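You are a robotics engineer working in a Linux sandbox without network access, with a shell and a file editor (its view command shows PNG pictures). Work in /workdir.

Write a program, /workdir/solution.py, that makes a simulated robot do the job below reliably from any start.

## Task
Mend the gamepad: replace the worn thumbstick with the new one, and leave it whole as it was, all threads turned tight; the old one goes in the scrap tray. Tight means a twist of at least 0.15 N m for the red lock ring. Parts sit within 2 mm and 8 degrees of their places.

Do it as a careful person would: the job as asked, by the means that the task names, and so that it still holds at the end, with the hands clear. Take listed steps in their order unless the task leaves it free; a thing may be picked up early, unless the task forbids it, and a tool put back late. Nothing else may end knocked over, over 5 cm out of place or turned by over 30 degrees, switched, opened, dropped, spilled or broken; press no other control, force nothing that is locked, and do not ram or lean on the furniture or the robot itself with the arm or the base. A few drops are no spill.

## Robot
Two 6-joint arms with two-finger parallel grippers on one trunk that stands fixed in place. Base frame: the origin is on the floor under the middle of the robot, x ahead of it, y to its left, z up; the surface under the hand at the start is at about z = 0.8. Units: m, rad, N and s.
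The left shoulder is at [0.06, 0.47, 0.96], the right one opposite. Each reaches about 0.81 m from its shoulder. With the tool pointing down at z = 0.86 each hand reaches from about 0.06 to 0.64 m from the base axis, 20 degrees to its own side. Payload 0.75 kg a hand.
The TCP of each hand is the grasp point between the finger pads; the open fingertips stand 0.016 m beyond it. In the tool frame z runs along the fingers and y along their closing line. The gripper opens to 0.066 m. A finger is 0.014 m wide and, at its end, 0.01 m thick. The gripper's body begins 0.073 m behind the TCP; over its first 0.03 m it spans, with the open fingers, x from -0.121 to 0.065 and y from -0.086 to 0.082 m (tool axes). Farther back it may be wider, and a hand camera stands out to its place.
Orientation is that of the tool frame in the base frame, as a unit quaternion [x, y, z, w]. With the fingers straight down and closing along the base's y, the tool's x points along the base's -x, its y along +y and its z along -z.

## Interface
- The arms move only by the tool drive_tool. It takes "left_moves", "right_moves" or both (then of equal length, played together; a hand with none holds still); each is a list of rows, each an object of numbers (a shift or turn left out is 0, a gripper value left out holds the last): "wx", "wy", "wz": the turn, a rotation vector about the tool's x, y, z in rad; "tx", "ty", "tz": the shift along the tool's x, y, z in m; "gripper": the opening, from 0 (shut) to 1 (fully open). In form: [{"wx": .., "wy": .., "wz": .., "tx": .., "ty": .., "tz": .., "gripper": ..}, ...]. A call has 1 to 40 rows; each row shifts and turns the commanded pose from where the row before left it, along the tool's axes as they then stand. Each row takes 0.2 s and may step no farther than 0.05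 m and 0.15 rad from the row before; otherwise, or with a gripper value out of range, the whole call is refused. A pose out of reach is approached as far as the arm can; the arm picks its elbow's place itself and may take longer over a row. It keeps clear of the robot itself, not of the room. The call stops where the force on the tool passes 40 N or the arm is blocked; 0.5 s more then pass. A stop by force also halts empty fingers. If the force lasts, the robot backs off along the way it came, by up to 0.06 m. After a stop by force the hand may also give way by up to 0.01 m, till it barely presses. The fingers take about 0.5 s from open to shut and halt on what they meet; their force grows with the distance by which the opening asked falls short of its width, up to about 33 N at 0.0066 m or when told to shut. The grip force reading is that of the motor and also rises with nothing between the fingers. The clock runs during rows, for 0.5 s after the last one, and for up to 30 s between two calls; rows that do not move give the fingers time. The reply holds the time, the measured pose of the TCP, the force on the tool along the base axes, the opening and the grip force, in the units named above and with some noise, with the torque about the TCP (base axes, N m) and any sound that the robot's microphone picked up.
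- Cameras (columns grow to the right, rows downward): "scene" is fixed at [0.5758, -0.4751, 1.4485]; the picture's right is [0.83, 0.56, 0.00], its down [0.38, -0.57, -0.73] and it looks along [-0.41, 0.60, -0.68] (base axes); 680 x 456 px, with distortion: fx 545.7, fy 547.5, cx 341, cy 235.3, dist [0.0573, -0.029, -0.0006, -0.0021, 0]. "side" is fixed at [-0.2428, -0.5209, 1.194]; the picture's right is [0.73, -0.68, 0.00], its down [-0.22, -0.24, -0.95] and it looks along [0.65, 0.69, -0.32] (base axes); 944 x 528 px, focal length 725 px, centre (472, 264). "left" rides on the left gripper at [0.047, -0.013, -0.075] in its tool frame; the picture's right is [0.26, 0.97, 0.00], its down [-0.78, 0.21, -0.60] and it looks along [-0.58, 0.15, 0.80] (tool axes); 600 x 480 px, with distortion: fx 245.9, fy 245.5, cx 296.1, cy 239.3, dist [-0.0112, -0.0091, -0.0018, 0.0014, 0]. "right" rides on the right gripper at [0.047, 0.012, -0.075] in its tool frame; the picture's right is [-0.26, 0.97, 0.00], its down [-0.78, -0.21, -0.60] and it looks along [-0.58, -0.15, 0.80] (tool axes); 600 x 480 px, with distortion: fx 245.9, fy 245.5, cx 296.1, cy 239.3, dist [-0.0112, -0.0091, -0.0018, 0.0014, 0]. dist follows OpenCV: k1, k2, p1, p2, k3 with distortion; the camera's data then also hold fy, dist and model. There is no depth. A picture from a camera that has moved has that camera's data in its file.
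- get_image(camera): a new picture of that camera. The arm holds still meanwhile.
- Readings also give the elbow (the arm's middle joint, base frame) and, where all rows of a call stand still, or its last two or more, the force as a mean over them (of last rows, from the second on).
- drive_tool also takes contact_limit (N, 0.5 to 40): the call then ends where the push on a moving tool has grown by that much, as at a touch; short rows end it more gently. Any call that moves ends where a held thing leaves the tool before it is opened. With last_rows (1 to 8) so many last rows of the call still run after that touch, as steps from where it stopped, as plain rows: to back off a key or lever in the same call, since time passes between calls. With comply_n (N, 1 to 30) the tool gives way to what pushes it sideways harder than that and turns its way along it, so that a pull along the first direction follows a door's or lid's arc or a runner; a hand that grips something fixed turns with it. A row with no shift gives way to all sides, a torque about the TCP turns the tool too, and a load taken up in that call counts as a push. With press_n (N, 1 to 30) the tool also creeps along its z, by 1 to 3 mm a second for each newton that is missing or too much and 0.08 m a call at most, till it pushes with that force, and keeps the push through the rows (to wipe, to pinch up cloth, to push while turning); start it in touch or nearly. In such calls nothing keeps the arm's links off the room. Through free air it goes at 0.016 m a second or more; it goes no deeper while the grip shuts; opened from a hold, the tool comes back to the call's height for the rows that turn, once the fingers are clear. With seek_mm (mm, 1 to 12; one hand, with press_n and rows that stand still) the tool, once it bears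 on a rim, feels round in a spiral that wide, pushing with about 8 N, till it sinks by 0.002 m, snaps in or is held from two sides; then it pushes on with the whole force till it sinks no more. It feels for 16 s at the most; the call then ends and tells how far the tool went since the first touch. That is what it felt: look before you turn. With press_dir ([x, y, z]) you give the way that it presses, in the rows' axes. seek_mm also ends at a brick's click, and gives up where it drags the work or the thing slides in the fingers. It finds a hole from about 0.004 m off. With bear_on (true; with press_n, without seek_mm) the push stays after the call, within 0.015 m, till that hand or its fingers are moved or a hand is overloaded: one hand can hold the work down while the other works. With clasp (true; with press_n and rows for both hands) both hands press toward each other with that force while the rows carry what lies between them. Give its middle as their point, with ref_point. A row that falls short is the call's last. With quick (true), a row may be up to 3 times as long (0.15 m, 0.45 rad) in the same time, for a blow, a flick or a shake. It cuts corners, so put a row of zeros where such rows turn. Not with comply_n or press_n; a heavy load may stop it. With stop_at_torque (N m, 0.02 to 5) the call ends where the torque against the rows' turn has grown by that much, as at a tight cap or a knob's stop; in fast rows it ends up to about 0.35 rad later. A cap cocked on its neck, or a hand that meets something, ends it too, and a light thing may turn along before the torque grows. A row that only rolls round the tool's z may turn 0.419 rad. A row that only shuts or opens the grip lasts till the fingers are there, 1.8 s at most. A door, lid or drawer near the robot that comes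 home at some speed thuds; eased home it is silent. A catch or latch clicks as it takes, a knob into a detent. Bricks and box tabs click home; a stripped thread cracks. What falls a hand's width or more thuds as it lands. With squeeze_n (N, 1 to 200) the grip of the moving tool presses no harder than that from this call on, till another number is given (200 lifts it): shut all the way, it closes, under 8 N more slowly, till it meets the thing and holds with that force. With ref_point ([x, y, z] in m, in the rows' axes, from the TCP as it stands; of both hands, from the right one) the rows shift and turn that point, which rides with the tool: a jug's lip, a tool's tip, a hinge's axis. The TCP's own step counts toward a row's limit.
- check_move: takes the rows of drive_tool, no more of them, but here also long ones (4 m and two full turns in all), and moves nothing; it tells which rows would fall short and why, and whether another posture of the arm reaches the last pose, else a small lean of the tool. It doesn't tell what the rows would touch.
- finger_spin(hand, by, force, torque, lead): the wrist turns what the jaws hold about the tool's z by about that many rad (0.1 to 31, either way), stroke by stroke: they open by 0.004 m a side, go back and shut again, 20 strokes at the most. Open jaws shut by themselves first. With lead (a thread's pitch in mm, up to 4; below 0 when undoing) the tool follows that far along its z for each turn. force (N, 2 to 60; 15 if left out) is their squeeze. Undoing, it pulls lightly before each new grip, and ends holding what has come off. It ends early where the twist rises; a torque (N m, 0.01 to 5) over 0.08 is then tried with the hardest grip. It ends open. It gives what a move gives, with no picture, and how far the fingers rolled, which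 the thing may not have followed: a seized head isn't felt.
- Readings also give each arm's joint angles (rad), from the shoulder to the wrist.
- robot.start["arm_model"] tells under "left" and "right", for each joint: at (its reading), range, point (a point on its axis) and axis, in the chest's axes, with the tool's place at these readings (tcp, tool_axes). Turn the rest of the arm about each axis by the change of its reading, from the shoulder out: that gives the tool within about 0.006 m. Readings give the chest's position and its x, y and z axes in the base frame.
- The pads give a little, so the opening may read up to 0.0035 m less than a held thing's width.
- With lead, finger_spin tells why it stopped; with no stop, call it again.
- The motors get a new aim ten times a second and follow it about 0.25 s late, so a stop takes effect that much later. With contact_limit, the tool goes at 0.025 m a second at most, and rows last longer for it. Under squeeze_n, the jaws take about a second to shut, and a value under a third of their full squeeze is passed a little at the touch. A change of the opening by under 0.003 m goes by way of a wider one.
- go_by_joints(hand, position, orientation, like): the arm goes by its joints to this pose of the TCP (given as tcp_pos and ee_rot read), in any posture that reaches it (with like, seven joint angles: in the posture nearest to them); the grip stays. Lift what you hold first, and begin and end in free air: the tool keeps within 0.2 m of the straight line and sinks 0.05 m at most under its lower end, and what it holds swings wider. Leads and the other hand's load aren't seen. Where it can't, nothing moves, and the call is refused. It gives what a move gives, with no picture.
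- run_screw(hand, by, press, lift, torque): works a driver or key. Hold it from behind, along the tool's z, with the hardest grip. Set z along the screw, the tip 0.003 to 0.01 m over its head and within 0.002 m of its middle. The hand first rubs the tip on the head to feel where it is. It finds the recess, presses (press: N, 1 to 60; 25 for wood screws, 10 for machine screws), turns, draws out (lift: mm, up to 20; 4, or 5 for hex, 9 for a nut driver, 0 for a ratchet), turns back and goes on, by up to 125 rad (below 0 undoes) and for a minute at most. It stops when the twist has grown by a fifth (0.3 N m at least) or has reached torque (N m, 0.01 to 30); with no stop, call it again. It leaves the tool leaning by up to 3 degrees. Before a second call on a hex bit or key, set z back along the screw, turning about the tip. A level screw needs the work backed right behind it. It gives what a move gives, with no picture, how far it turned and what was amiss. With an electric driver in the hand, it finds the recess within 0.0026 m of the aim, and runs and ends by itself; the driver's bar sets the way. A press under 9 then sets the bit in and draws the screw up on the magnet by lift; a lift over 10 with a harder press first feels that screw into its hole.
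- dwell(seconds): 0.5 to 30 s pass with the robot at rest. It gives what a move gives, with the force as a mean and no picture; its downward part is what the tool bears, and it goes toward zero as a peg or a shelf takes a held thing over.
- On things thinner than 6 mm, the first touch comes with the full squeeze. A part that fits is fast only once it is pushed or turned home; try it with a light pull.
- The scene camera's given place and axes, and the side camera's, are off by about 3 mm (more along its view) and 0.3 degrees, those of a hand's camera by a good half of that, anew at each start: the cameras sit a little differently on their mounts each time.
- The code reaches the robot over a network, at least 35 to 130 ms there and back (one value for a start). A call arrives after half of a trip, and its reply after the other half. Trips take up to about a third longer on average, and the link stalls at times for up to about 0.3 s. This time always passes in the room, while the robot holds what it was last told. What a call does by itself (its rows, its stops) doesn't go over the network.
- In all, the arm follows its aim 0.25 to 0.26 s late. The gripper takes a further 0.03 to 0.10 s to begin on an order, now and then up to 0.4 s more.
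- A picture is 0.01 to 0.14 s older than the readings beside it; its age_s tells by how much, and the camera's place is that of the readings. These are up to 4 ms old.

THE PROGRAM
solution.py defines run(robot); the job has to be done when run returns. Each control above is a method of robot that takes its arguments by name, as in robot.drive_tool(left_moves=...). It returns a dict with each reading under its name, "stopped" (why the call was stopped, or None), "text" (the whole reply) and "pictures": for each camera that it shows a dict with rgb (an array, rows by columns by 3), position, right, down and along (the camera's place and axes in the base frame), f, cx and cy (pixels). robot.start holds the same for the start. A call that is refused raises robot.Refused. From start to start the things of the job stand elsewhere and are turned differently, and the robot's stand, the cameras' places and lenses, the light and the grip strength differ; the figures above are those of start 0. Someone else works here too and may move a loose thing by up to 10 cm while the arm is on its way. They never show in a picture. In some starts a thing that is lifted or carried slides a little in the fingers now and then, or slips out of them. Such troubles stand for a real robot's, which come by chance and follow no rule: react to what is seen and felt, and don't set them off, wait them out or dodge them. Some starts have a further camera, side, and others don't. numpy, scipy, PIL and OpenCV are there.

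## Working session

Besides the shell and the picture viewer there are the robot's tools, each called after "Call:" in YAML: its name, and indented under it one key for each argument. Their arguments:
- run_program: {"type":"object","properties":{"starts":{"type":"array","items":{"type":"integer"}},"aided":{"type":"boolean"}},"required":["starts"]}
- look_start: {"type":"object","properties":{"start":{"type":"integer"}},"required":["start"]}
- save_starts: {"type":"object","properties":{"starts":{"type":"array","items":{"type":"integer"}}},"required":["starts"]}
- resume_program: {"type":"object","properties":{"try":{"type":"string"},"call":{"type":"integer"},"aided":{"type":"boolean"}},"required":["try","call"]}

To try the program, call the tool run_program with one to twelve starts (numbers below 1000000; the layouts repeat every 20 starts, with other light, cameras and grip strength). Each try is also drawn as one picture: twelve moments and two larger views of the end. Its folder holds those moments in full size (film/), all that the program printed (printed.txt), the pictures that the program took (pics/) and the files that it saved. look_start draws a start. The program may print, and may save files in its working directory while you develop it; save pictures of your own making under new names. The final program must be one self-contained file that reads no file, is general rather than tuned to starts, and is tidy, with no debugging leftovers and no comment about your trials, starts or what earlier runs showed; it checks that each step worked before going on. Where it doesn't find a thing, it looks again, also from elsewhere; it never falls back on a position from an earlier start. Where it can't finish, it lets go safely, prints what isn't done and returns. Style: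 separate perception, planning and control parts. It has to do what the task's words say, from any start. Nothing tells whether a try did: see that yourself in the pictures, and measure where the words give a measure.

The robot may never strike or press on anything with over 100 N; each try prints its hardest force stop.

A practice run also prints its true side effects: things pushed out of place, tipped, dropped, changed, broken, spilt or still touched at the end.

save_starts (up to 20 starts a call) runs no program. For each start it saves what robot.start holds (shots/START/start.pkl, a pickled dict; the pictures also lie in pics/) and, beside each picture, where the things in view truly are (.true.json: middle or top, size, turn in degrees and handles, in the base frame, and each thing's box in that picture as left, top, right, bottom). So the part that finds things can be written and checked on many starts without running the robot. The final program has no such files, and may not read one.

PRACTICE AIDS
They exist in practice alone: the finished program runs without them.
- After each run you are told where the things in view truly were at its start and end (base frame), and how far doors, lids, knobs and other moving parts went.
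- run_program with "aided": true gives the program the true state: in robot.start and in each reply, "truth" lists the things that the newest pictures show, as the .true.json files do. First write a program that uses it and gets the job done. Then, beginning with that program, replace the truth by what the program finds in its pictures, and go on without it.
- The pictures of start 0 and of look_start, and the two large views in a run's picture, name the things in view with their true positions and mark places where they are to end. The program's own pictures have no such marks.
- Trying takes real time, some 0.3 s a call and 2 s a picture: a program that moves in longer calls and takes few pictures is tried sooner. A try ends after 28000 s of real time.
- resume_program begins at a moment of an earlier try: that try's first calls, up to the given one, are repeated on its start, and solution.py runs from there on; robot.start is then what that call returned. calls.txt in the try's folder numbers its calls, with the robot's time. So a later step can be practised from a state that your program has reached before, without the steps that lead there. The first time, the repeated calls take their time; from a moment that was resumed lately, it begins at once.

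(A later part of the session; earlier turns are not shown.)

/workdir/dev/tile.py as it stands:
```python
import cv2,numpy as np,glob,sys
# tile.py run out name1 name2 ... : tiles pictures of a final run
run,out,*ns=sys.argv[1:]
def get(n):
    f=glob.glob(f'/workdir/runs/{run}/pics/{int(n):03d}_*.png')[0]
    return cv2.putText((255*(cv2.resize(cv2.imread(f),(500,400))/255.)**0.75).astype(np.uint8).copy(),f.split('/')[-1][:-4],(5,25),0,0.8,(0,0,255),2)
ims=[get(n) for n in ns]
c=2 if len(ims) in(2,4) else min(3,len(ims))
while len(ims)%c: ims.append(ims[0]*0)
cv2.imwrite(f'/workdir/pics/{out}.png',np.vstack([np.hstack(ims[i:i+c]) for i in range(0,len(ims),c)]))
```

View /workdir/runs/050_start296/film.png

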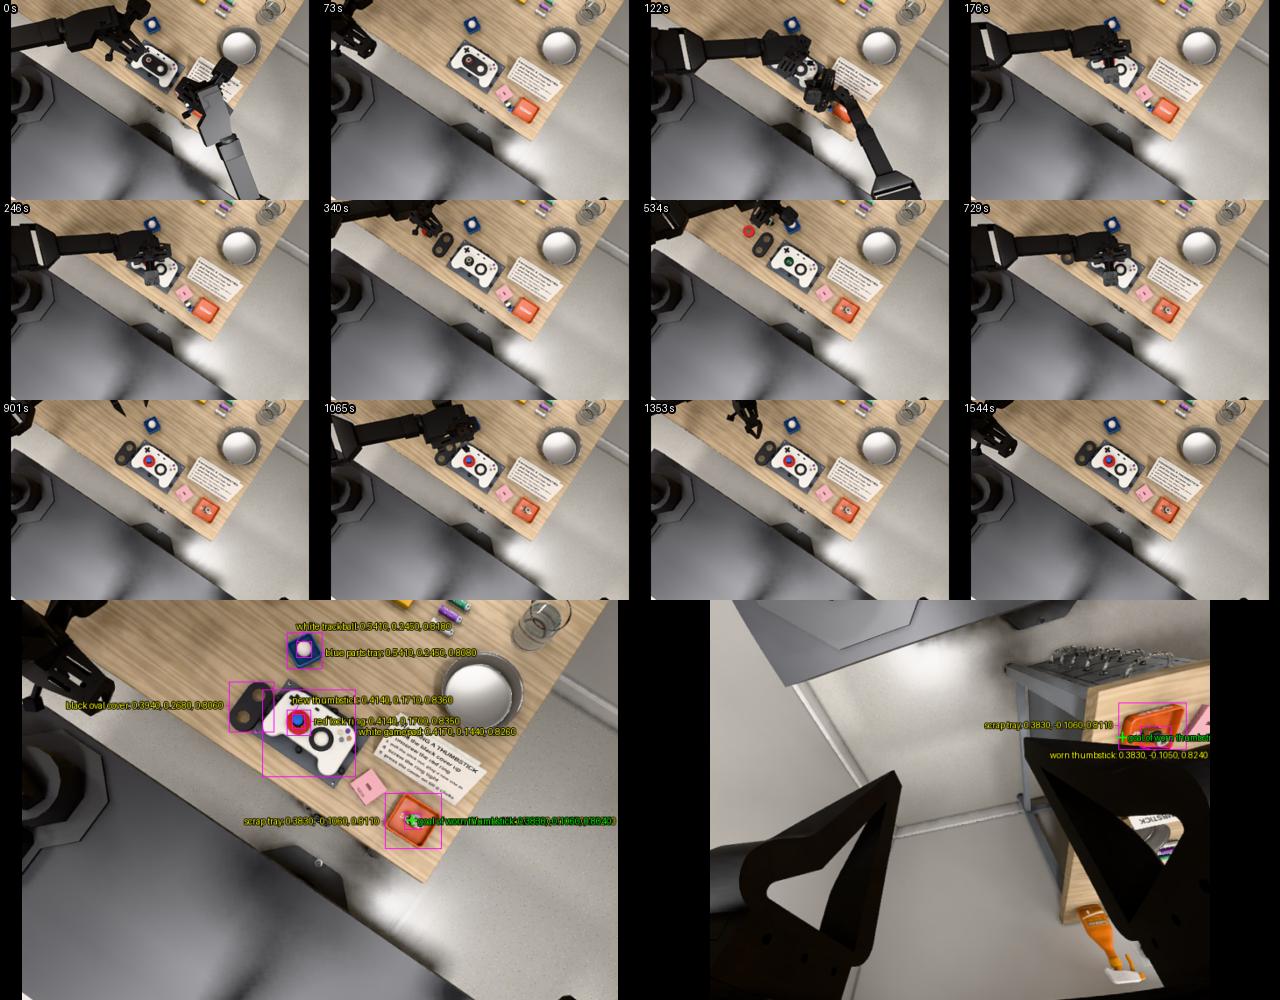

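```bash
cd /workdir; ls runs/050_start296/pics/*.png | tail -92 | sed 's/.*\///' | tr '\n' ' '; echo; awk '$2>840 && $2<1010' runs/050_start296/calls.txt | tr '\n' ';' | cut -c1-3000; cat src/c_perception.py
```

```text
552_left.png 562_left.png 571_left.png 579_left.png 588_left.png 596_left.png 604_left.png 620_left.png 625_left.png 629_left.png 631_left.png 633_left.png 635_left.png 638_left.png 654_left.png 662_left.png 664_left.png 666_left.png 668_left.png 670_left.png 673_left.png 675_left.png 678_right.png 680_right.png 682_right.png 684_right.png 690_left.png 692_left.png 694_left.png 696_left.png 698_left.png 700_left.png 702_left.png 706_right.png 708_right.png 710_right.png 712_right.png 717_left.png 719_left.png 722_left.png 724_left.png 726_left.png 728_left.png 730_left.png 733_right.png 735_right.png 737_right.png 739_right.png 745_left.png 747_left.png 749_left.png 751_left.png 753_left.png 755_left.png 757_left.png 760_right.png 762_right.png 765_right.png 767_right.png 772_left.png 774_left.png 776_left.png 779_left.png 781_left.png 783_left.png 785_left.png 788_right.png 790_right.png 792_right.png 794_right.png 800_left.png 802_left.png 804_left.png 806_left.png 808_left.png 810_left.png 812_left.png 815_right.png 817_right.png 819_right.png 821_right.png 827_left.png 829_left.png 831_left.png 833_left.png 835_left.png 837_left.png 839_left.png 842_right.png 844_right.png 846_right.png 848_right.png 
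589 840.4 s drive_tool;590 840.6 s get_image;591 841.9 s drive_tool;592 843.1 s drive_tool;593 843.9 s drive_tool;594 844.8 s drive_tool;595 845.6 s drive_tool;596 846.4 s drive_tool;597 847.2 s drive_tool;598 848.1 s drive_tool;599 848.9 s drive_tool;600 849.7 s drive_tool;601 851.0 s drive_tool;602 852.6 s drive_tool;603 855.3 s drive_tool;604 857.0 s drive_tool;605 857.1 s get_image;606 859.6 s drive_tool;607 860.5 s drive_tool;608 861.3 s drive_tool;609 862.5 s drive_tool;610 864.2 s drive_tool;611 865.1 s go_by_joints;612 869.0 s drive_tool;613 869.1 s get_image;614 871.8 s drive_tool;615 872.0 s get_image;616 875.7 s drive_tool;617 875.8 s get_image;618 894.3 s drive_tool;619 894.5 s get_image;620 897.4 s drive_tool;621 897.5 s get_image;622 901.0 s drive_tool;623 901.1 s get_image;624 904.3 s drive_tool;625 904.4 s get_image;626 908.9 s drive_tool;627 913.9 s drive_tool;628 914.0 s get_image;629 917.9 s drive_tool;630 918.0 s get_image;631 922.0 s drive_tool;632 922.1 s get_image;633 924.2 s drive_tool;634 924.4 s get_image;635 955.2 s drive_tool;636 956.0 s drive_tool;637 960.6 s drive_tool;638 963.3 s drive_tool;639 963.4 s get_image;640 966.1 s drive_tool;641 966.2 s get_image;642 970.0 s drive_tool;643 970.1 s get_image;644 989.9 s drive_tool;645 990.0 s get_image;646 992.9 s drive_tool;647 993.1 s get_image;648 996.6 s drive_tool;649 996.7 s get_image;650 999.9 s drive_tool;651 1000.0 s get_image;652 1004.5 s drive_tool;653 1009.4 s drive_tool;654 1009.5 s get_image;
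# ======================================================================================
# Perception
# ======================================================================================

Edges = namedtuple("Edges", "points pixels normals steps weights")
Fit = namedtuple("Fit", "pose quality count")
CLEAR_FIT = 0.45          # the share of an outline that has to be found for a fit to count
SURE_FIT = 0.55           # and for it to be beyond doubt


class View:
    """An undistorted picture and its camera's pose. Bodies are (solids, pose) pairs."""

    def __init__(self, picture, pose, gains=1.0):
        self.focal = np.array([picture["f"], picture.get("fy", picture["f"])], float)
        self.centre = np.array([picture["cx"], picture["cy"]], float)
        self.size = np.array(picture["rgb"].shape[1::-1])
        lens = np.diag(np.r_[self.focal, 1])
        lens[:2, 2] = self.centre
        maps = cv2.initUndistortRectifyMap(lens, np.array(picture.get("dist", np.zeros(5)), float), None, lens,
                                           tuple(map(int, self.size)), cv2.CV_32FC1)
        raw = np.ascontiguousarray(picture["rgb"])
        self.rgb = cv2.remap(raw, *maps, cv2.INTER_CUBIC, borderMode=cv2.BORDER_REPLICATE)
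        source = np.dstack(maps)
        self.valid = ((source > 2) & (source < self.size - 3)).all(-1).astype(np.uint8)
        self.clear = self.valid.copy()
        self.pose, self.fingers = pose, []
        self.develop(gains)

    def develop(self, gains):
        self.gains, self.image = gains, tone(self.rgb * np.float32(gains))
        self.soft = cv2.GaussianBlur(self.image, (0, 0), 1.5)

    def balance(self):
        """Evens out exposure and colour cast, so that the table about the gamepad gets the colour WOOD."""
        points = lattice(np.arange(-110, 200, 4), np.arange(-280, 300, 4), [0]).reshape(-1, 3)
        colours = self.sample(self.rgb, self.pixels(points[self.shows(points)]))
        light, red, yellow = tone(colours).T
        woody = colours[(light > 90) & (yellow > 10) & (abs(red - 0.4 * yellow) < 0.8 * yellow)]
        if len(woody) > 150:
            self.develop(np.array(WOOD) / np.median(woody, 0))

    def add_fingers(self, bodies):
        """Takes note of the fingers, given in the camera's frame, that hide part of the picture."""
        self.fingers = bodies
        self.clear = self.valid & ~self.silhouette([(solids, self.pose @ pose) for solids, pose in bodies], 3)

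    def project(self, local):
        return local[..., :2] / np.maximum(local[..., 2:], 1.0) * self.focal + self.centre

    def pixels(self, points):
        return self.project(place(inv(self.pose), points))

    def rays(self, pixels):
        return np.concatenate([(pixels - self.centre) / self.focal, np.ones(pixels.shape[:-1] + (1,))], -1)

    @staticmethod
    def sample(layer, pixels):
        """A layer's values at any array of pixels; zero outside the picture."""
        flat = np.clip(pixels, -9999, 9999).astype(np.float32).reshape(-1, 2)
        rows = np.pad(flat, ((0, -len(flat) % 1024), (0, 0))).reshape(-1, 1024, 2)
        values = cv2.remap(layer, rows, None, cv2.INTER_LINEAR).reshape((-1,) + layer.shape[2:])
        return values[:len(flat)].reshape(pixels.shape[:-1] + layer.shape[2:])

    def shows(self, points):
        return self.sample(self.clear, self.pixels(points)) > 0

    def silhouette(self, bodies, margin=0):
        mask = np.zeros_like(self.valid)
        for solids, pose in bodies:
            for solid in solids:
                local = place(inv(self.pose) @ pose, solid.points)
                if (local[:, 2] > 5).sum() > 2:
                    hull = cv2.convexHull(self.project(local[local[:, 2] > 5]).round().astype(np.int32))
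                    cv2.fillConvexPoly(mask, hull, 1)
        return cv2.dilate(mask, np.ones((2 * margin + 1,) * 2, np.uint8))

    def cast(self, bodies, pixels, fingers=()):
        """For each pixel the depth, the colour and the running number of the nearest solid."""
        rays = self.rays(pixels)
        depth, label = np.full(len(rays), np.inf), np.full(len(rays), -1)
        colour = np.tile(tone(WOOD), (len(rays), 1))
        local = [(solids, inv(self.pose) @ pose) for solids, pose in bodies] + list(fingers)
        for number, (solid, pose) in enumerate((solid, pose) for solids, pose in local for solid in solids):
            corners = self.project(place(pose, solid.points))
            near = np.flatnonzero(((pixels >= corners.min(0)) & (pixels <= corners.max(0))).all(1))
            if len(near):
                met = solid.depth(-pose[:3, 3] @ pose[:3, :3], rays[near] @ pose[:3, :3])
                front = met < depth[near]
                depth[near[front]], label[near[front]], colour[near[front]] = met[front], number, solid.colour
        return depth, colour, label


def outline(view, solids, pose, others):
    """Points on the visible outlines of the solids, with the step in colour expected across each."""
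    seen_as, found = inv(view.pose) @ pose, []
    for number, solid in enumerate(solids):
        for loop, outward in solid.loops if solid.weight else ():
            local = place(seen_as, loop)
            if local[:, 2].min() < 5:
                continue
            corners = view.project(local)
            start = cv2.convexHull(corners.astype(np.float32), returnPoints=False)[:, 0]
            end = np.roll(start, -1)
            sides = corners[end] - corners[start]
            run = np.r_[0, np.cumsum(norm(sides, axis=1) + 1e-9)]
            count = int(np.clip(run[-1] / 3, 8, 1000))
            side, share = np.divmod(np.interp((np.arange(count) + 0.5) * run[-1] / count, run, np.arange(len(run))), 1)
            side = side.astype(int)
            first, last = start[side], end[side]
            share = share * local[first, 2] / (share * local[first, 2] + (1 - share) * local[last, 2])
            points = loop[first] + share[:, None] * (loop[last] - loop[first])
            normals = outward * sides[side, ::-1] * (1, -1) / np.diff(run)[side, None]
            found.append(np.c_[points, normals, np.full(count, number), np.full(count, solid.weight)])
    found = np.vstack(found) if found else np.zeros((0, 7))
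    local = place(seen_as, found[:, :3])
    pixels, normals, count = view.project(local), found[:, 3:5], len(found)
    if not count:
        return Edges(*np.zeros((5, 0, 3)))
    depth, colour, label = view.cast([(solids, pose), *others],
                                     np.vstack([pixels - 0.7 * normals, pixels + 1.5 * normals]), view.fingers)
    steps = colour[count:] - colour[:count]
    keep = (label[:count] == found[:, 5]) & (depth[count:] > local[:, 2] - 3)
    keep &= (norm(np.nan_to_num(steps), axis=1) > 40) & (view.sample(view.valid, pixels) > 0)
    return Edges(found[keep, :3], pixels[keep], normals[keep], steps[keep], found[keep, 6])


def match(view, edges, reach):
    """Where the picture has each expected edge, within reach pixels, and how clear it is there."""
    offsets = np.arange(-reach - 1, reach + 1.01, 0.5)
    across = edges.pixels[:, None] + offsets[:, None] * edges.normals[:, None]
    along = 0.7 * edges.normals[:, None, ::-1] * (1, -1)
    contrast = norm(edges.steps, axis=1, keepdims=True)
    colours = (view.sample(view.image, across + along) + view.sample(view.image, across - along)) / 2
    profile = (colours * edges.steps[:, None]).sum(-1) / contrast ** 2
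    slope = (profile[:, 3:] + profile[:, 2:-1] - profile[:, 1:-2] - profile[:, :-3]) / 2
    before, here, after, at = slope[:, :-2], slope[:, 1:-1], slope[:, 2:], offsets[2:-3] + 0.25
    crests = here >= np.maximum(before, after)
    score = (np.minimum(here, 0.5) * np.exp(-0.5 * (at / reach) ** 2) + 0.01 * here) * crests
    best = np.arange(len(score)), score.argmax(1)
    bend = np.minimum(before[best] - 2 * here[best] + after[best], -1e-6)
    offset = at[best[1]] + 0.5 * np.clip(0.5 * (before[best] - after[best]) / bend, -0.5, 0.5)
    clarity = np.clip((here[best] - 0.05) / 0.1, 0, 1) * (score[best] > 0)
    return edges.pixels + offset[:, None] * edges.normals, clarity


def fit(views, solids, pose, spread, others=(), pivot=None, reach=6):
    """Moves a thing until its outlines lie on the edges in the views.

    spread holds how far it is likely to shift along and to turn about the axes of pivot. The
    result is the pose as the last view sees it; the other cameras may be off by a millimetre.
    """
    pivot = pose if pivot is None else pivot
    stiffness = 1 / np.r_[spread, np.ones(3 * len(views) - 3), np.full(3, 1e-3)] ** 2
    state = np.zeros(len(stiffness))

    def moved(number):
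        return frame(state[6 + 3 * number:9 + 3 * number]) @ pivot @ twist(state) @ inv(pivot) @ pose

    for width in (reach, (reach + 2) / 2, (reach + 6) / 4, 2, 2):
        found = [(n, view, outline(view, solids, moved(n), others)) for n, view in enumerate(views)]
        found = [(n, view, edges, *match(view, edges, width)) for n, view, edges in found if len(edges.points) > 5]
        if not found:
            return Fit(pose, 0.0, 0)
        for round_ in range(5):
            hessian, pull, hits = np.diag(stiffness), -stiffness * state, []
            for n, view, edges, targets, clarity in found:
                local = place(inv(view.pose) @ moved(n), edges.points)
                miss = ((targets - view.project(local)) * edges.normals).sum(1)
                gain = edges.normals * view.focal / local[:, 2:]
                gain = np.c_[gain, -(gain * local[:, :2]).sum(1) / local[:, 2]] @ view.pose[:3, :3].T
                lever = place(frame(-state[:3]) @ twist(state) @ inv(pivot) @ pose, edges.points)
                slopes = np.zeros((len(miss), len(state)))
                slopes[:, :3], slopes[:, 6 + 3 * n:9 + 3 * n] = gain @ pivot[:3, :3], gain
                slopes[:, 3:6] = np.cross(lever, slopes[:, :3])
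                weights = clarity * edges.weights / (1 + (miss / max(0.5, 0.6 * width / (1 + round_))) ** 2)
                hessian += (slopes.T * weights) @ slopes
                pull += (slopes.T * weights) @ miss
                hits.append(clarity * (abs(miss) < 1))
            state += np.linalg.solve(hessian, pull)
    hits = np.concatenate(hits)
    return Fit(moved(len(views) - 1), hits.mean(), len(hits))


def settle_fit(views, solids, pose, spread, others=(), pivot=None, reach=8):
    """A rough fit followed by a close one."""
    rough = fit(views, solids, pose, spread, others, pivot, reach)
    return fit(views, solids, rough.pose, spread, others, pivot, 3)


def shifted_fit(views, solids, pose, shifts, *how):
    """The first sure fit, if there is any, that starts from a pose shifted either way by one of the shifts."""
    fits = (settle_fit(views, solids, frame(shift) @ pose, *how) for shift in (*shifts, *-shifts))
    return next((found for found in fits if found.quality > SURE_FIT), None)


def likeness(image, colour):
    """How much each pixel looks like a colour, from 0 to 1; strong colours may be paler or deeper."""
    wanted = tone(colour)
    strength = norm(wanted[1:])
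    if strength < 20:
        return np.exp(-0.5 * (((image[..., 0] - wanted[0]) / 70) ** 2 + (norm(image[..., 1:], axis=-1) / 35) ** 2))
    along = image[..., 1:] @ wanted[1:] / strength
    aside = image[..., 1:] @ (wanted[2], -wanted[1]) / strength
    return np.clip(along / strength / 0.4 - 0.7, 0, 1) * np.exp(-0.5 * (np.arctan2(aside, along) / 0.3) ** 2)


def lettering(image):
    """Which pixels belong to thin dark strokes on white."""
    paper = cv2.morphologyEx(image, cv2.MORPH_CLOSE, np.ones((9, 9), np.uint8))
    return (paper[..., 0] > 230) & (paper[..., 0] - image[..., 0] > 70) & (norm(image[..., 1:], axis=-1) < 20)


def spots(views, cue, grid):
    """The places in an x, y, z grid where the views agree on a patch of a cue's colour, the best first."""
    total, seen = np.zeros(grid.shape[:3]), np.zeros(grid.shape[:3])
    for view in views:
        pixels = view.pixels(grid)
        layer = likeness(view.soft, cue.colour) if cue.colour else 3 * lettering(view.image)
        total += view.sample(np.float32(layer * view.clear), pixels)
        seen += view.sample(view.clear, pixels)
    size = cue.radius / norm(grid[1, 0, 0] - grid[0, 0, 0])
    mean = total / (seen + 0.5)
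    patch, surround = (ndimage.gaussian_filter(mean, (width, width, 0)) for width in (size / 2, size * 1.5))
    score = patch - surround
    peaks = (score == ndimage.maximum_filter(score, (int(2 * size), int(2 * size), 99))) & (score > 0.03)
    return grid[peaks][np.argsort(-score[peaks])]


def resemblance(view, solids, pose, shifts, others):
    """The correlation between the picture and the thing, for each shift of its pose."""
    corners = view.pixels(place(pose, np.vstack([solid.points for solid in solids])))
    low, high = corners.min(0), corners.max(0)
    pixels = (low + (high - low) * lattice(*[np.linspace(-0.1, 1.1, 16)] * 2)).reshape(-1, 2)
    depth, colour, label = view.cast([(solids, pose), *others], pixels)
    own = (label >= 0) & (label < len(solids))
    if own.sum() < 20:
        return np.zeros(len(shifts))
    apart, nearest = ndimage.distance_transform_edt(~own.reshape(16, 16), return_indices=True)
    keep = (apart.ravel() <= 2) & np.isfinite(colour[:, 0])
    points = place(view.pose, view.rays(pixels) * depth.reshape(16, 16)[tuple(nearest)].reshape(-1, 1))
    pixels = view.pixels(points[keep] + shifts[:, None])
    weight = view.sample(view.clear, pixels)[..., None].astype(np.float32)
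    telling = np.sqrt(colour[keep].std(0) + 1)
    pair = [(layer - (layer * weight).sum(1, keepdims=True) / (weight.sum(1, keepdims=True) + 1e-6)) * weight * telling
            for layer in (view.sample(view.soft, pixels), colour[keep][None])]
    scale = np.sqrt((pair[0] ** 2).sum((1, 2)) * (pair[1] ** 2).sum((1, 2))) + 1e-6
    return (pair[0] * pair[1]).sum((1, 2)) / scale * np.minimum(1, weight.mean((1, 2)) / 0.7)


def scan(views, thing, spot, stances, span, step, others):
    """For each stance the score and the pose of the thing's best match within span of a spot, the best first."""
    shifts = lattice(*[step * np.arange(-(reach // step), reach // step + 1) for reach in span]).reshape(-1, 3)
    found = []
    for stance in stances:
        pose = frame(spot, stance[:3, :3]) @ frame(-thing.cue.mark)
        scores = np.mean([resemblance(view, thing.solids, pose, shifts, others) for view in views], 0)
        scores -= place(pose, thing.points)[:, 2].min() + shifts[:, 2] < min(0, spot[2]) - 5
        found.append((scores.max(), frame(shifts[scores.argmax()]) @ pose))
    return sorted(found, key=lambda match: -match[0])


def search(views, thing, spot, stances, span, others=()):
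    """Yields a thing's matches near a spot, refined: the best first, and each turned unlike those before."""
    step, tried = min(9.0, span[0] / 2, thing.cue.radius / 2.5), []
    spins = turn(Z, np.arange(-12, 13, 4) * DEG if len(thing.cue.stances) > 1 else np.zeros(1))
    for score, pose in scan(views, thing, spot, stances, span, step, others):
        if all(norm(untwist(inv(pose) @ earlier)[3:]) > 0.55 for earlier in tried):
            tried.append(pose)
            for finer in (step, step / 2):
                score, pose = scan(views, thing, place(pose, thing.cue.mark), spins @ pose,
                                   np.minimum(span, 3.01 * finer), finer, others)[0]
            yield score, pose


def best_views(views, point, radius, count):
    """Up to count views that show most of a ball about a point, the sharpest last."""
    around = point + radius * lattice(*[(-1, 0, 1)] * 3).reshape(-1, 3)
    return sorted((view for view in views if view.shows(around).mean() > 0.75),
                  key=lambda view: view.focal[0] / norm(view.pose[:3, 3] - point))[-count:]


def find(views, thing, centre, reach, others, guesses=()):
    """Looks for a thing at the guessed poses and within reach of a point of the table; returns its pose, or None."""
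    cue = thing.cue
    wide = reach + 3 * cue.radius
    grid = lattice(*[np.arange(c - wide, c + wide, cue.radius / 4) for c in centre[:2]], cue.levels)
    patches = [spot for spot in spots(views, cue, grid) if abs(spot[:2] - centre[:2]).max() < reach + cue.radius]
    leads = [(place(pose, cue.mark), [pose]) for pose in guesses] + [(spot, cue.stances) for spot in patches[:6]]
    flat = len(cue.levels) == 1
    spread = (6, 6, 0.3, 0.002, 0.002, 0.3) if flat else (4, 4, 3, 0.15, 0.15, 0.3)
    best, least = None, 0.0
    for spot, stances in leads:
        showing = best_views(views, spot, cue.radius, 6)
        for score, pose in islice(search(showing, thing, spot, stances, cue.span, others), 9 if showing else 0):
            if score < 0.4:
                break
            how = spread, others, frame(place(pose, thing.middle)), 4 + cue.radius / 5
            found = settle_fit(showing, thing.solids, pose, *how)
            if flat and 0.2 < found.quality <= SURE_FIT:
                found = shifted_fit(showing, thing.solids, pose, cue.radius / 3 * pose[:3, :2].T, *how) or found
            trace("note", "find", thing.name, score, found.quality, found.pose, found.count)
            if score + found.quality > least and found.quality > SURE_FIT and found.count > min(4 * cue.radius, 100):
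                best, least = found.pose, score + found.quality
                if least > 1.22 and found.quality > 0.63:
                    return best
    return best


def refit(view, thing, spread, pivot, others):
    """Follows a thing that is still about where it was; it may have tipped about the pivot's y."""
    found = settle_fit([view], thing.solids, thing.pose, spread, others, pivot)
    if found.quality < SURE_FIT:
        stances = pivot @ turn(Y, spread[4] * np.arange(-4, 5)) @ inv(pivot) @ thing.pose
        pose = next(search([view], thing, place(thing.pose, thing.cue.mark), stances, (9, 9, 6), others))[1]
        found = max(found, settle_fit([view], thing.solids, pose, spread, others, pivot), key=lambda one: one.quality)
    if found.quality < CLEAR_FIT:
        found = shifted_fit([view], thing.solids, thing.pose, 6 * np.eye(3), spread, others, pivot, 12) or found
    trace("note", "  fit", thing.name, found.quality, found.count, found.pose, untwist(inv(thing.pose) @ found.pose) * np.repeat([1, 57.3], 3))
    return found.pose if found.quality > CLEAR_FIT and found.count > 25 else None


def bare_table(views, floor):
    """Which points of the table some view shows as bare wood."""
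    bare = np.zeros(floor.shape[:2], bool)
    for view in views:
        wood = np.uint8((norm(view.soft[..., 1:] - tone(WOOD)[1:], axis=-1) < 13) & (view.soft[..., 0] > 110))
        wood = cv2.morphologyEx(wood, cv2.MORPH_OPEN, np.ones((5, 5), np.uint8))
        bare |= view.sample(wood * view.clear, view.pixels(floor)) > 0
    return bare


def dull_area(view, tray):
    """How many square millimetres of the tray's inside show something darker than its lettering, and not orange."""
    points = place(tray.pose, lattice(np.arange(-31, 32), np.arange(-33, 34), [TRAY_HEIGHT / 2]).reshape(-1, 3))
    colours = view.sample(view.image, view.pixels(points[view.shows(points)]))
    return np.sum((likeness(colours, ORANGE) < 0.2) & (colours[:, 0] < 220))
```

```bash
cd /workdir; python dev/tile.py 050_start296 t296 638 654 662 664 666 668
```

```text
(no output)
```

View /workdir/pics/t296.png

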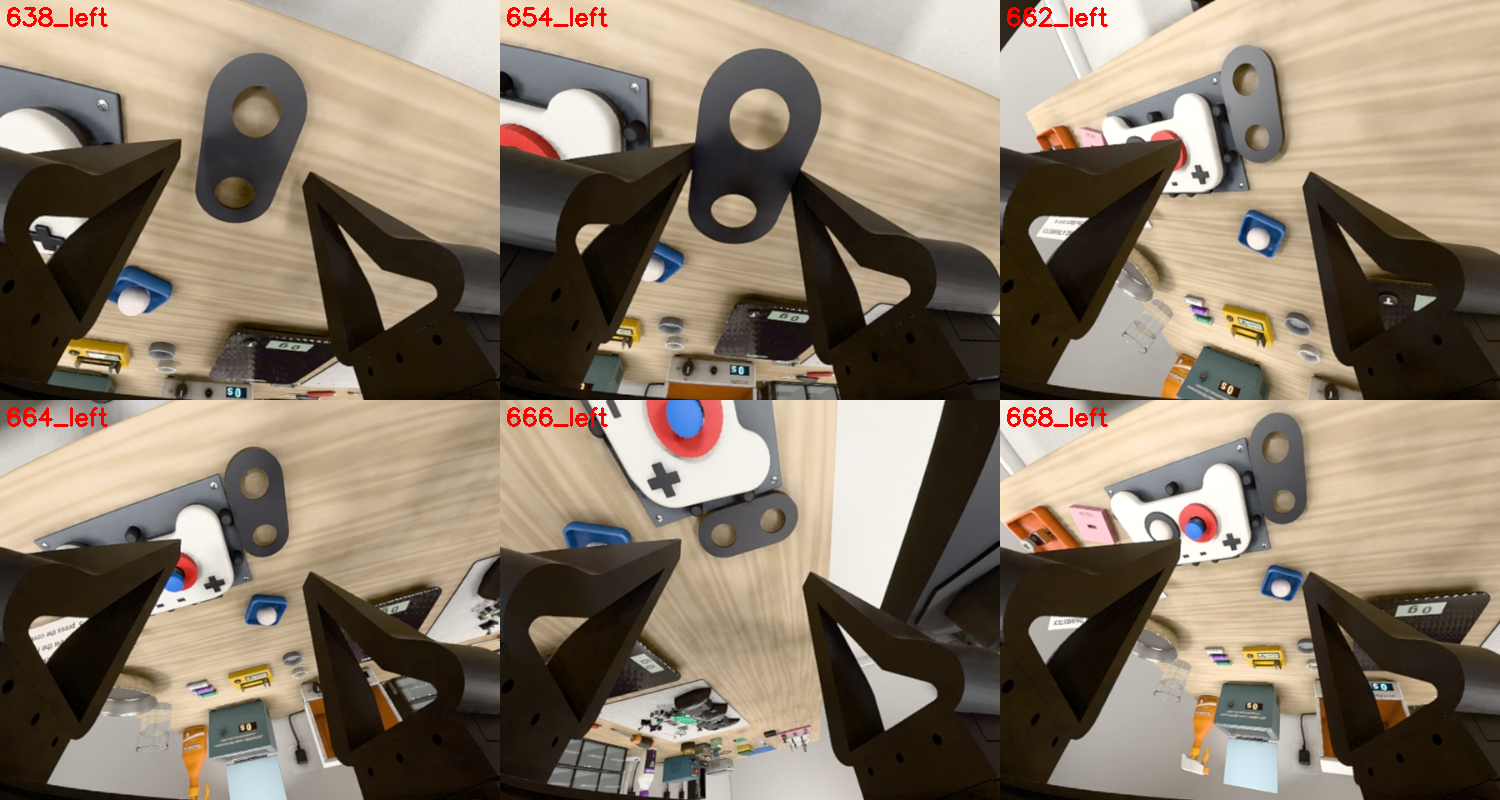

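```bash
cd /workdir; cat src/b_shapes.py; cat runs/050_start296/pics/662_left.json | head -c 800
```

```text
# ======================================================================================
# Shapes of the things
# ======================================================================================

WOOD, WHITE, DARK, BLACK = (175, 150, 115), (205, 205, 200), (52, 52, 55), (30, 28, 28)
RED, ORANGE, PINK = (190, 35, 30), (215, 90, 45), (220, 145, 150)
GREEN, BLUE, GREY, METAL = (25, 110, 60), (30, 90, 175), (135, 130, 120), (165, 155, 135)
SHADE = (115, 110, 98)
UNKNOWN = (np.nan,) * 3

PAD_TOP = 31.1            # the shell, on which the cover sits
WELL = (0.0, 26.0)        # the axis of the thumbstick's well
WELL_RIM = 35.85
HANDLES = [(-27, 61, PAD_TOP), (-27, -61, PAD_TOP)]       # bare shell beside the cover
WAIST = [(-18, 1, PAD_TOP)]                               # bare shell under the cover
STICK_SEAT, RING_SEAT = 16.0, 31.4
STICK_HEIGHT, RING_HEIGHT, COVER_HEIGHT = 40.0, 8.2, 10.9
RING_RADIUS, COVER_RADIUS, CAP_RADIUS = 22.3, 25.84, 9.42
STICK_WIDTH, RIM_WIDTH = 19.5, 14.0       # between the fingers; a rim is that round a hole of the ring or the cover
SHEET = 2.0               # the top plates of the ring and the cover
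BLOCK_HEIGHT, TRAY_HEIGHT, TRAY_FLOOR = 12.0, 22.0, 4.0


def tone(rgb):
    """Brightness and two colour differences that change little with the shading."""
    rgb = np.asarray(rgb, np.float32)
    mean = rgb.mean(-1)
    gain = 170 / (mean + 40)
    return np.stack([1.7 * mean, gain * (rgb[..., 0] - rgb[..., 1]), gain * (rgb[..., 1] - rgb[..., 2])], -1)


def loft(centres, profile, count=32):
    """Circles of (radius, height) about (x, y) centres; a third number widens a centre's circles."""
    angles = circle(count) + np.pi / count
    rays = np.c_[np.cos(angles), np.sin(angles)] / np.cos(np.pi / count) ** (2 / 3)
    return np.vstack([np.c_[centre[:2] + rays * (radius + sum(centre[2:])), np.full(count, height)]
                      for radius, height in profile for centre in centres])


def box(xs, ys, zs):
    return lattice(xs, ys, zs).reshape(-1, 3).astype(float)


class Solid:
    """A convex piece of a thing. Its weight is how far its outline is trusted in a picture."""

    def __init__(self, points, colour, weight=1.0, holes=()):
        self.points, self.rgb, self.colour, self.weight, self.holes = points, colour, tone(colour), weight, holes
        self.faces = np.unique(ConvexHull(points).equations.round(5), axis=0)
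        self.sheet = points[:, 2].max() - np.array([0, SHEET])
        self.loops = [(points, 1)] + [(loft([(x, y)], [(radius, z)], 48), -1)
                                      for x, y, radius in holes for z in self.sheet]

    def shifted(self, offset):
        holes = [(x + offset[0], y + offset[1], radius) for x, y, radius in self.holes]
        return Solid(self.points + offset, self.rgb, self.weight, holes)

    def depth(self, eye, rays):
        """How far along each ray the solid is met; infinite for a miss."""
        gap, speed = -(self.faces[:, :3] @ eye + self.faces[:, 3]), rays @ self.faces[:, :3].T
        with np.errstate(divide="ignore", invalid="ignore"):
            enter = np.where(speed < 0, gap / speed, 0).max(1)
            met = enter < np.where(speed > 0, gap / speed, np.inf).min(1)
            for x, y, radius in self.holes:
                off = [norm(eye[:2] + rays[:, :2] * (z - eye[2]) / rays[:, 2:] - (x, y), axis=1) for z in self.sheet]
                met &= np.maximum(*off) > radius
        return np.where(met, enter, np.inf)


def shell_solids():
    """The gamepad's white body with its keys and its trackball."""
    def half(centres, radius):
        edge = [(radius - 5.71 * (1 - np.cos(a)), PAD_TOP - 5.71 * (1 - np.sin(a))) for a in circle(16)[:5]]
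        return [Solid(loft(centres, [(radius, 18.82)] + edge, 36), WHITE, 0.5),
                Solid(loft(centres, [(radius - 4, 5), (radius - 0.2, 10), (radius - 0.2, 18.82)], 24), DARK, 0)]

    solids = half(list(product((1.46, 22.36), (-48.05, 48.05))), 32.44)
    for side in (1, -1):
        solids += half([(-29.84, 62.9 * side), (0, 53.66 * side, 7.7)], 19.81)
        solids.append(Solid(box((38.73, 43.15), (8.74 * side, 17.2 * side), (PAD_TOP, 31.76)), DARK))
    for a, b in ((11.22, 3.53), (3.53, 11.22)):
        solids.append(Solid(box((30.95 - a, 30.95 + a), (56.93 - b, 56.93 + b), (PAD_TOP, 33.15)), DARK))
    for angle, colour in zip(-circle(4), ((95, 45, 140), (190, 115, 70), (115, 125, 135), (190, 175, 130))):
        centre = (30.94 + 9.97 * np.cos(angle), -56.86 + 9.97 * np.sin(angle))
        solids.append(Solid(loft([centre], [(4.59, PAD_TOP), (4.59, 33.15), (4.0, 33.75)], 16), colour))
    ball = [(13.94 * np.cos(a), 33 + 13.94 * np.sin(a)) for a in np.linspace(0.1, 1.5, 8)]
    return solids + [Solid(loft([(0, -26)], ball, 24), WHITE, 0.3)]


def inner_solids():
    """What the cover hides: the threaded wall of the well, its floor and the trackball's retainer."""
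    return [Solid(loft([WELL], [(18.0, PAD_TOP), (18.0, WELL_RIM)], 40), (70, 68, 70), 2),
            Solid(loft([WELL], [(15.6, WELL_RIM), (15.6, WELL_RIM + 0.02)], 40), (15, 80, 45)),
            Solid(loft([(0, -26)], [(22.7, PAD_TOP), (22.7, 32.2), (20.5, 34.5)], 40), DARK)]


def fixture_solids():
    """The plate and the pegs between which the gamepad lies loose."""
    pegs = [(-25.9, 89.1), (-25.9, -89.1), (22, 87.1), (22, -87.1), (-37.4, 0), (61.3, 16), (61.3, -16)]
    return [Solid(box((-59.75, 67.8), (-95.7, 95.7), (0, 4)), (70, 75, 85))] + \
        [Solid(loft([peg], [(5.9, 5), (5.9, 18)], 16), BLACK, 0.3) for peg in pegs]


def cover_solids():
    body = loft([(0, 25.91), (0, -25.91)], [(COVER_RADIUS, 0), (COVER_RADIUS, COVER_HEIGHT)], 48)
    return [Solid(body, DARK, holes=[(0, 26, 12.8), (0, -26, 12.8)])]


def ring_solids():
    return [Solid(loft([(0, 0)], [(RING_RADIUS, 0), (RING_RADIUS, RING_HEIGHT)], 48), RED, holes=[(0, 0, 10.5)])]


def stick_solids(cap_colour):
    """From the foot up: plug (long along y), board, body, dome, stem and cap."""
    return [Solid(box((-1.89, 1.89), (-5.64, 5.64), (0, 7.5)), BLACK),
            Solid(box((-10.35, 10.35), (-10.35, 10.35), (7.5, 9.6)), GREEN),
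            Solid(box((-10, 10), (-10, 10), (9.6, 21.4)), METAL, 0.5),
            Solid(loft([(0, 0)], [(9.76, 21.4), (9.76, 23.5), (3.6, 28.6)], 24), BLACK, 0.7),
            Solid(loft([(0, 0)], [(3.8, 28.6), (3.8, 33.3)], 12), BLACK, 0.5),
            Solid(loft([(0, 0)], [(CAP_RADIUS, 33.3), (CAP_RADIUS, 39.4), (8.7, STICK_HEIGHT)]), cap_colour)]


def tray_solids():
    return [Solid(loft(list(product((-28, 28), (-30.5, 30.5))), [(9, 0), (9, TRAY_HEIGHT)], 16), ORANGE)]


def block_solids():
    return [Solid(box((-25, 25), (-25, 25), (0, BLOCK_HEIGHT)), PINK)]


def card_solids():
    """The repair card: a board that leans back over its foot, and the props behind it."""
    board = np.vstack([box((-49, -47), (-90, 90), (0,)), box((8, 10), (-90, 90), (101,))])
    props = np.vstack([box((-45, 49), (-65, 65), (0,)), box((0,), (-65, 65), (80,))])
    return [Solid(board, WHITE), Solid(box((-49, 49), (-90, 90), (0, 1.5)), WHITE), Solid(props, SHADE, 0)]


def finger_solids(side):
    """One finger in the tool frame with its pad at y = 0: the blade, and the root behind it."""
    blade = np.array([[8.44, 0.09, 16.21], [-1.29, -0.06, 15.81], [8.44, 1.75, 16.21], [-1.29, 1.6, 15.81],
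                      [-23.02, 5.87, -45], [18.5, 1.7, -28], [17.27, 21.1, -28], [-13, 22, -28], [-23.02, 22, -45]])
    root = np.vstack([loft([(24, -45)], [(9, 0), (9, 23)], 12)[:, [0, 2, 1]], box((-27, 26), (-1, 25), (-75, -52)),
                      [[19.5, -0.5, -25], [18.3, 24, -25], [-17, -0.5, -28]]])
    return [Solid(blade * (1, side, 1), (25, 20, 15)), Solid(root * (1, side, 1), UNKNOWN, 0)]


def shut_hand_solids():
    """A roomy outline of the shut fingers, for masking them in the other hand's pictures."""
    return [Solid(np.vstack([box((-4, 11), (-5, 5), (18,)), box((-29, 30), (-27, 27), (-30, -75))]), UNKNOWN, 0)]


# A thing is spotted by a patch of a colour (or of lettering) that has a radius about its point mark and may lie at any
# of the levels. Stances are the ways in which the thing may be turned; span is how far off a spot may be.
Cue = namedtuple("Cue", "mark colour radius levels stances span")


class Thing:
    """A thing's shape, how to look for it and where it was last seen.

    A part of the gamepad also has its seat there and its ways of resting on a table. The period
    is the turn about its z after which it looks the same.
    """

    def __init__(self, name, solids, cue, seat=None, rests=(np.eye(4),), period=TURN):
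        self.name, self.solids, self.cue, self.rests, self.period = name, solids, cue, np.array(rests), period
        self.points = np.vstack([solid.points for solid in solids])
        self.bulk = np.vstack([self.points, self.points[::3] * (0.5, 0.5, 1)])      # its corners and some inner points
        self.middle = (self.points.min(0) + self.points.max(0)) / 2
        self.seat = None if seat is None else frame(seat)
        self.pose, self.lost = np.eye(4), True

    @property
    def body(self):
        return self.solids, self.pose

    def seen_at(self, pose):
        """Takes on a pose found in a picture, turned as little as its looks allow."""
        spin = heading(inv(self.pose) @ pose)
        self.pose, self.lost = pose @ turn(Z, wrapped(spin, self.period) - spin), False

    def seated_solids(self):
        return [solid.shifted(self.seat[:3, 3]) for solid in self.solids]


def tipped(axis, tilts, ways):
    """Stances tilted by so many degrees about an axis, and turned so many ways."""
    return [turn(Z, way) @ turn(axis, tilt * DEG) for tilt in tilts for way in circle(ways)]


def make_stick(name, cap_colour, mark, colour):
    stances = [*turn(Z, circle(24)[:6]), *tipped(Y, (25, 50, 70, 90), 18)]
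    cue = Cue(mark * UP, colour, 10, np.arange(9.0, 64, 6), stances, (8, 8, 8))
    lying = frame((-STICK_HEIGHT / 2, 0, 10.35)) @ turn(Y, np.pi / 2) @ turn(Z, circle(4))
    return Thing(name, stick_solids(cap_colour), cue, (*WELL, STICK_SEAT), [np.eye(4), *lying])


def make_parts():
    """The cover, the lock ring, the worn stick and the new one."""
    stances = [*turn(Z, circle(24)[:12]), *tipped(Y, (30, 55), 16), *tipped(X, (25,), 16)]
    cover = Cue(COVER_HEIGHT * UP, DARK, 26, [11, 29], stances, (36, 36, 27))
    ring = Cue(RING_HEIGHT * UP, RED, 22, [8, 26], [np.eye(4), *tipped(Y, (30, 55, 75), 10)], (12, 12, 30))
    return (Thing("cover", cover_solids(), cover, PAD_TOP * UP, period=np.pi),
            Thing("lock ring", ring_solids(), ring, (*WELL, RING_SEAT), period=DEG),
            make_stick("worn thumbstick", GREY, 24, BLACK),
            make_stick("new thumbstick", BLUE, 37, BLUE))


def make_furniture(cover):
    """The closed gamepad on its plate, the scrap tray, the spare part's block and the repair card."""
    whole = shell_solids() + cover.seated_solids() + fixture_solids()[:1]
    print_on_card = Cue(np.array([-20, 0, 50]), None, 60, [50], turn(Z, circle(24)), (27, 27, 0))
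    return (Thing("gamepad", whole, Cue(0 * UP, WHITE, 60, [0], turn(Z, circle(18)), (200, 330, 0))),
            Thing("scrap tray", tray_solids(), Cue(12 * UP, ORANGE, 38, [12], turn(Z, circle(24)[:12]), (16, 16, 0))),
            Thing("block", block_solids(), Cue(12 * UP, PINK, 25, [12], turn(Z, circle(24)[:6]), (16, 16, 0))),
            Thing("repair card", card_solids(), print_on_card))
{"position": [0.3902, 0.3458, 1.0072], "right": [0.1407, 0.8955, -0.4221], "down": [0.883, 0.0793, 0.4627], "along": [0.4477, -0.4379, -0.7796], "f": 245.9, "cx": 296.1, "cy": 239.3, "fy": 245.5, "dist": [-0.0112, -0.0091, -0.0018, 0.0014, 0], "model": "radial", "age_s": 0.033}
```

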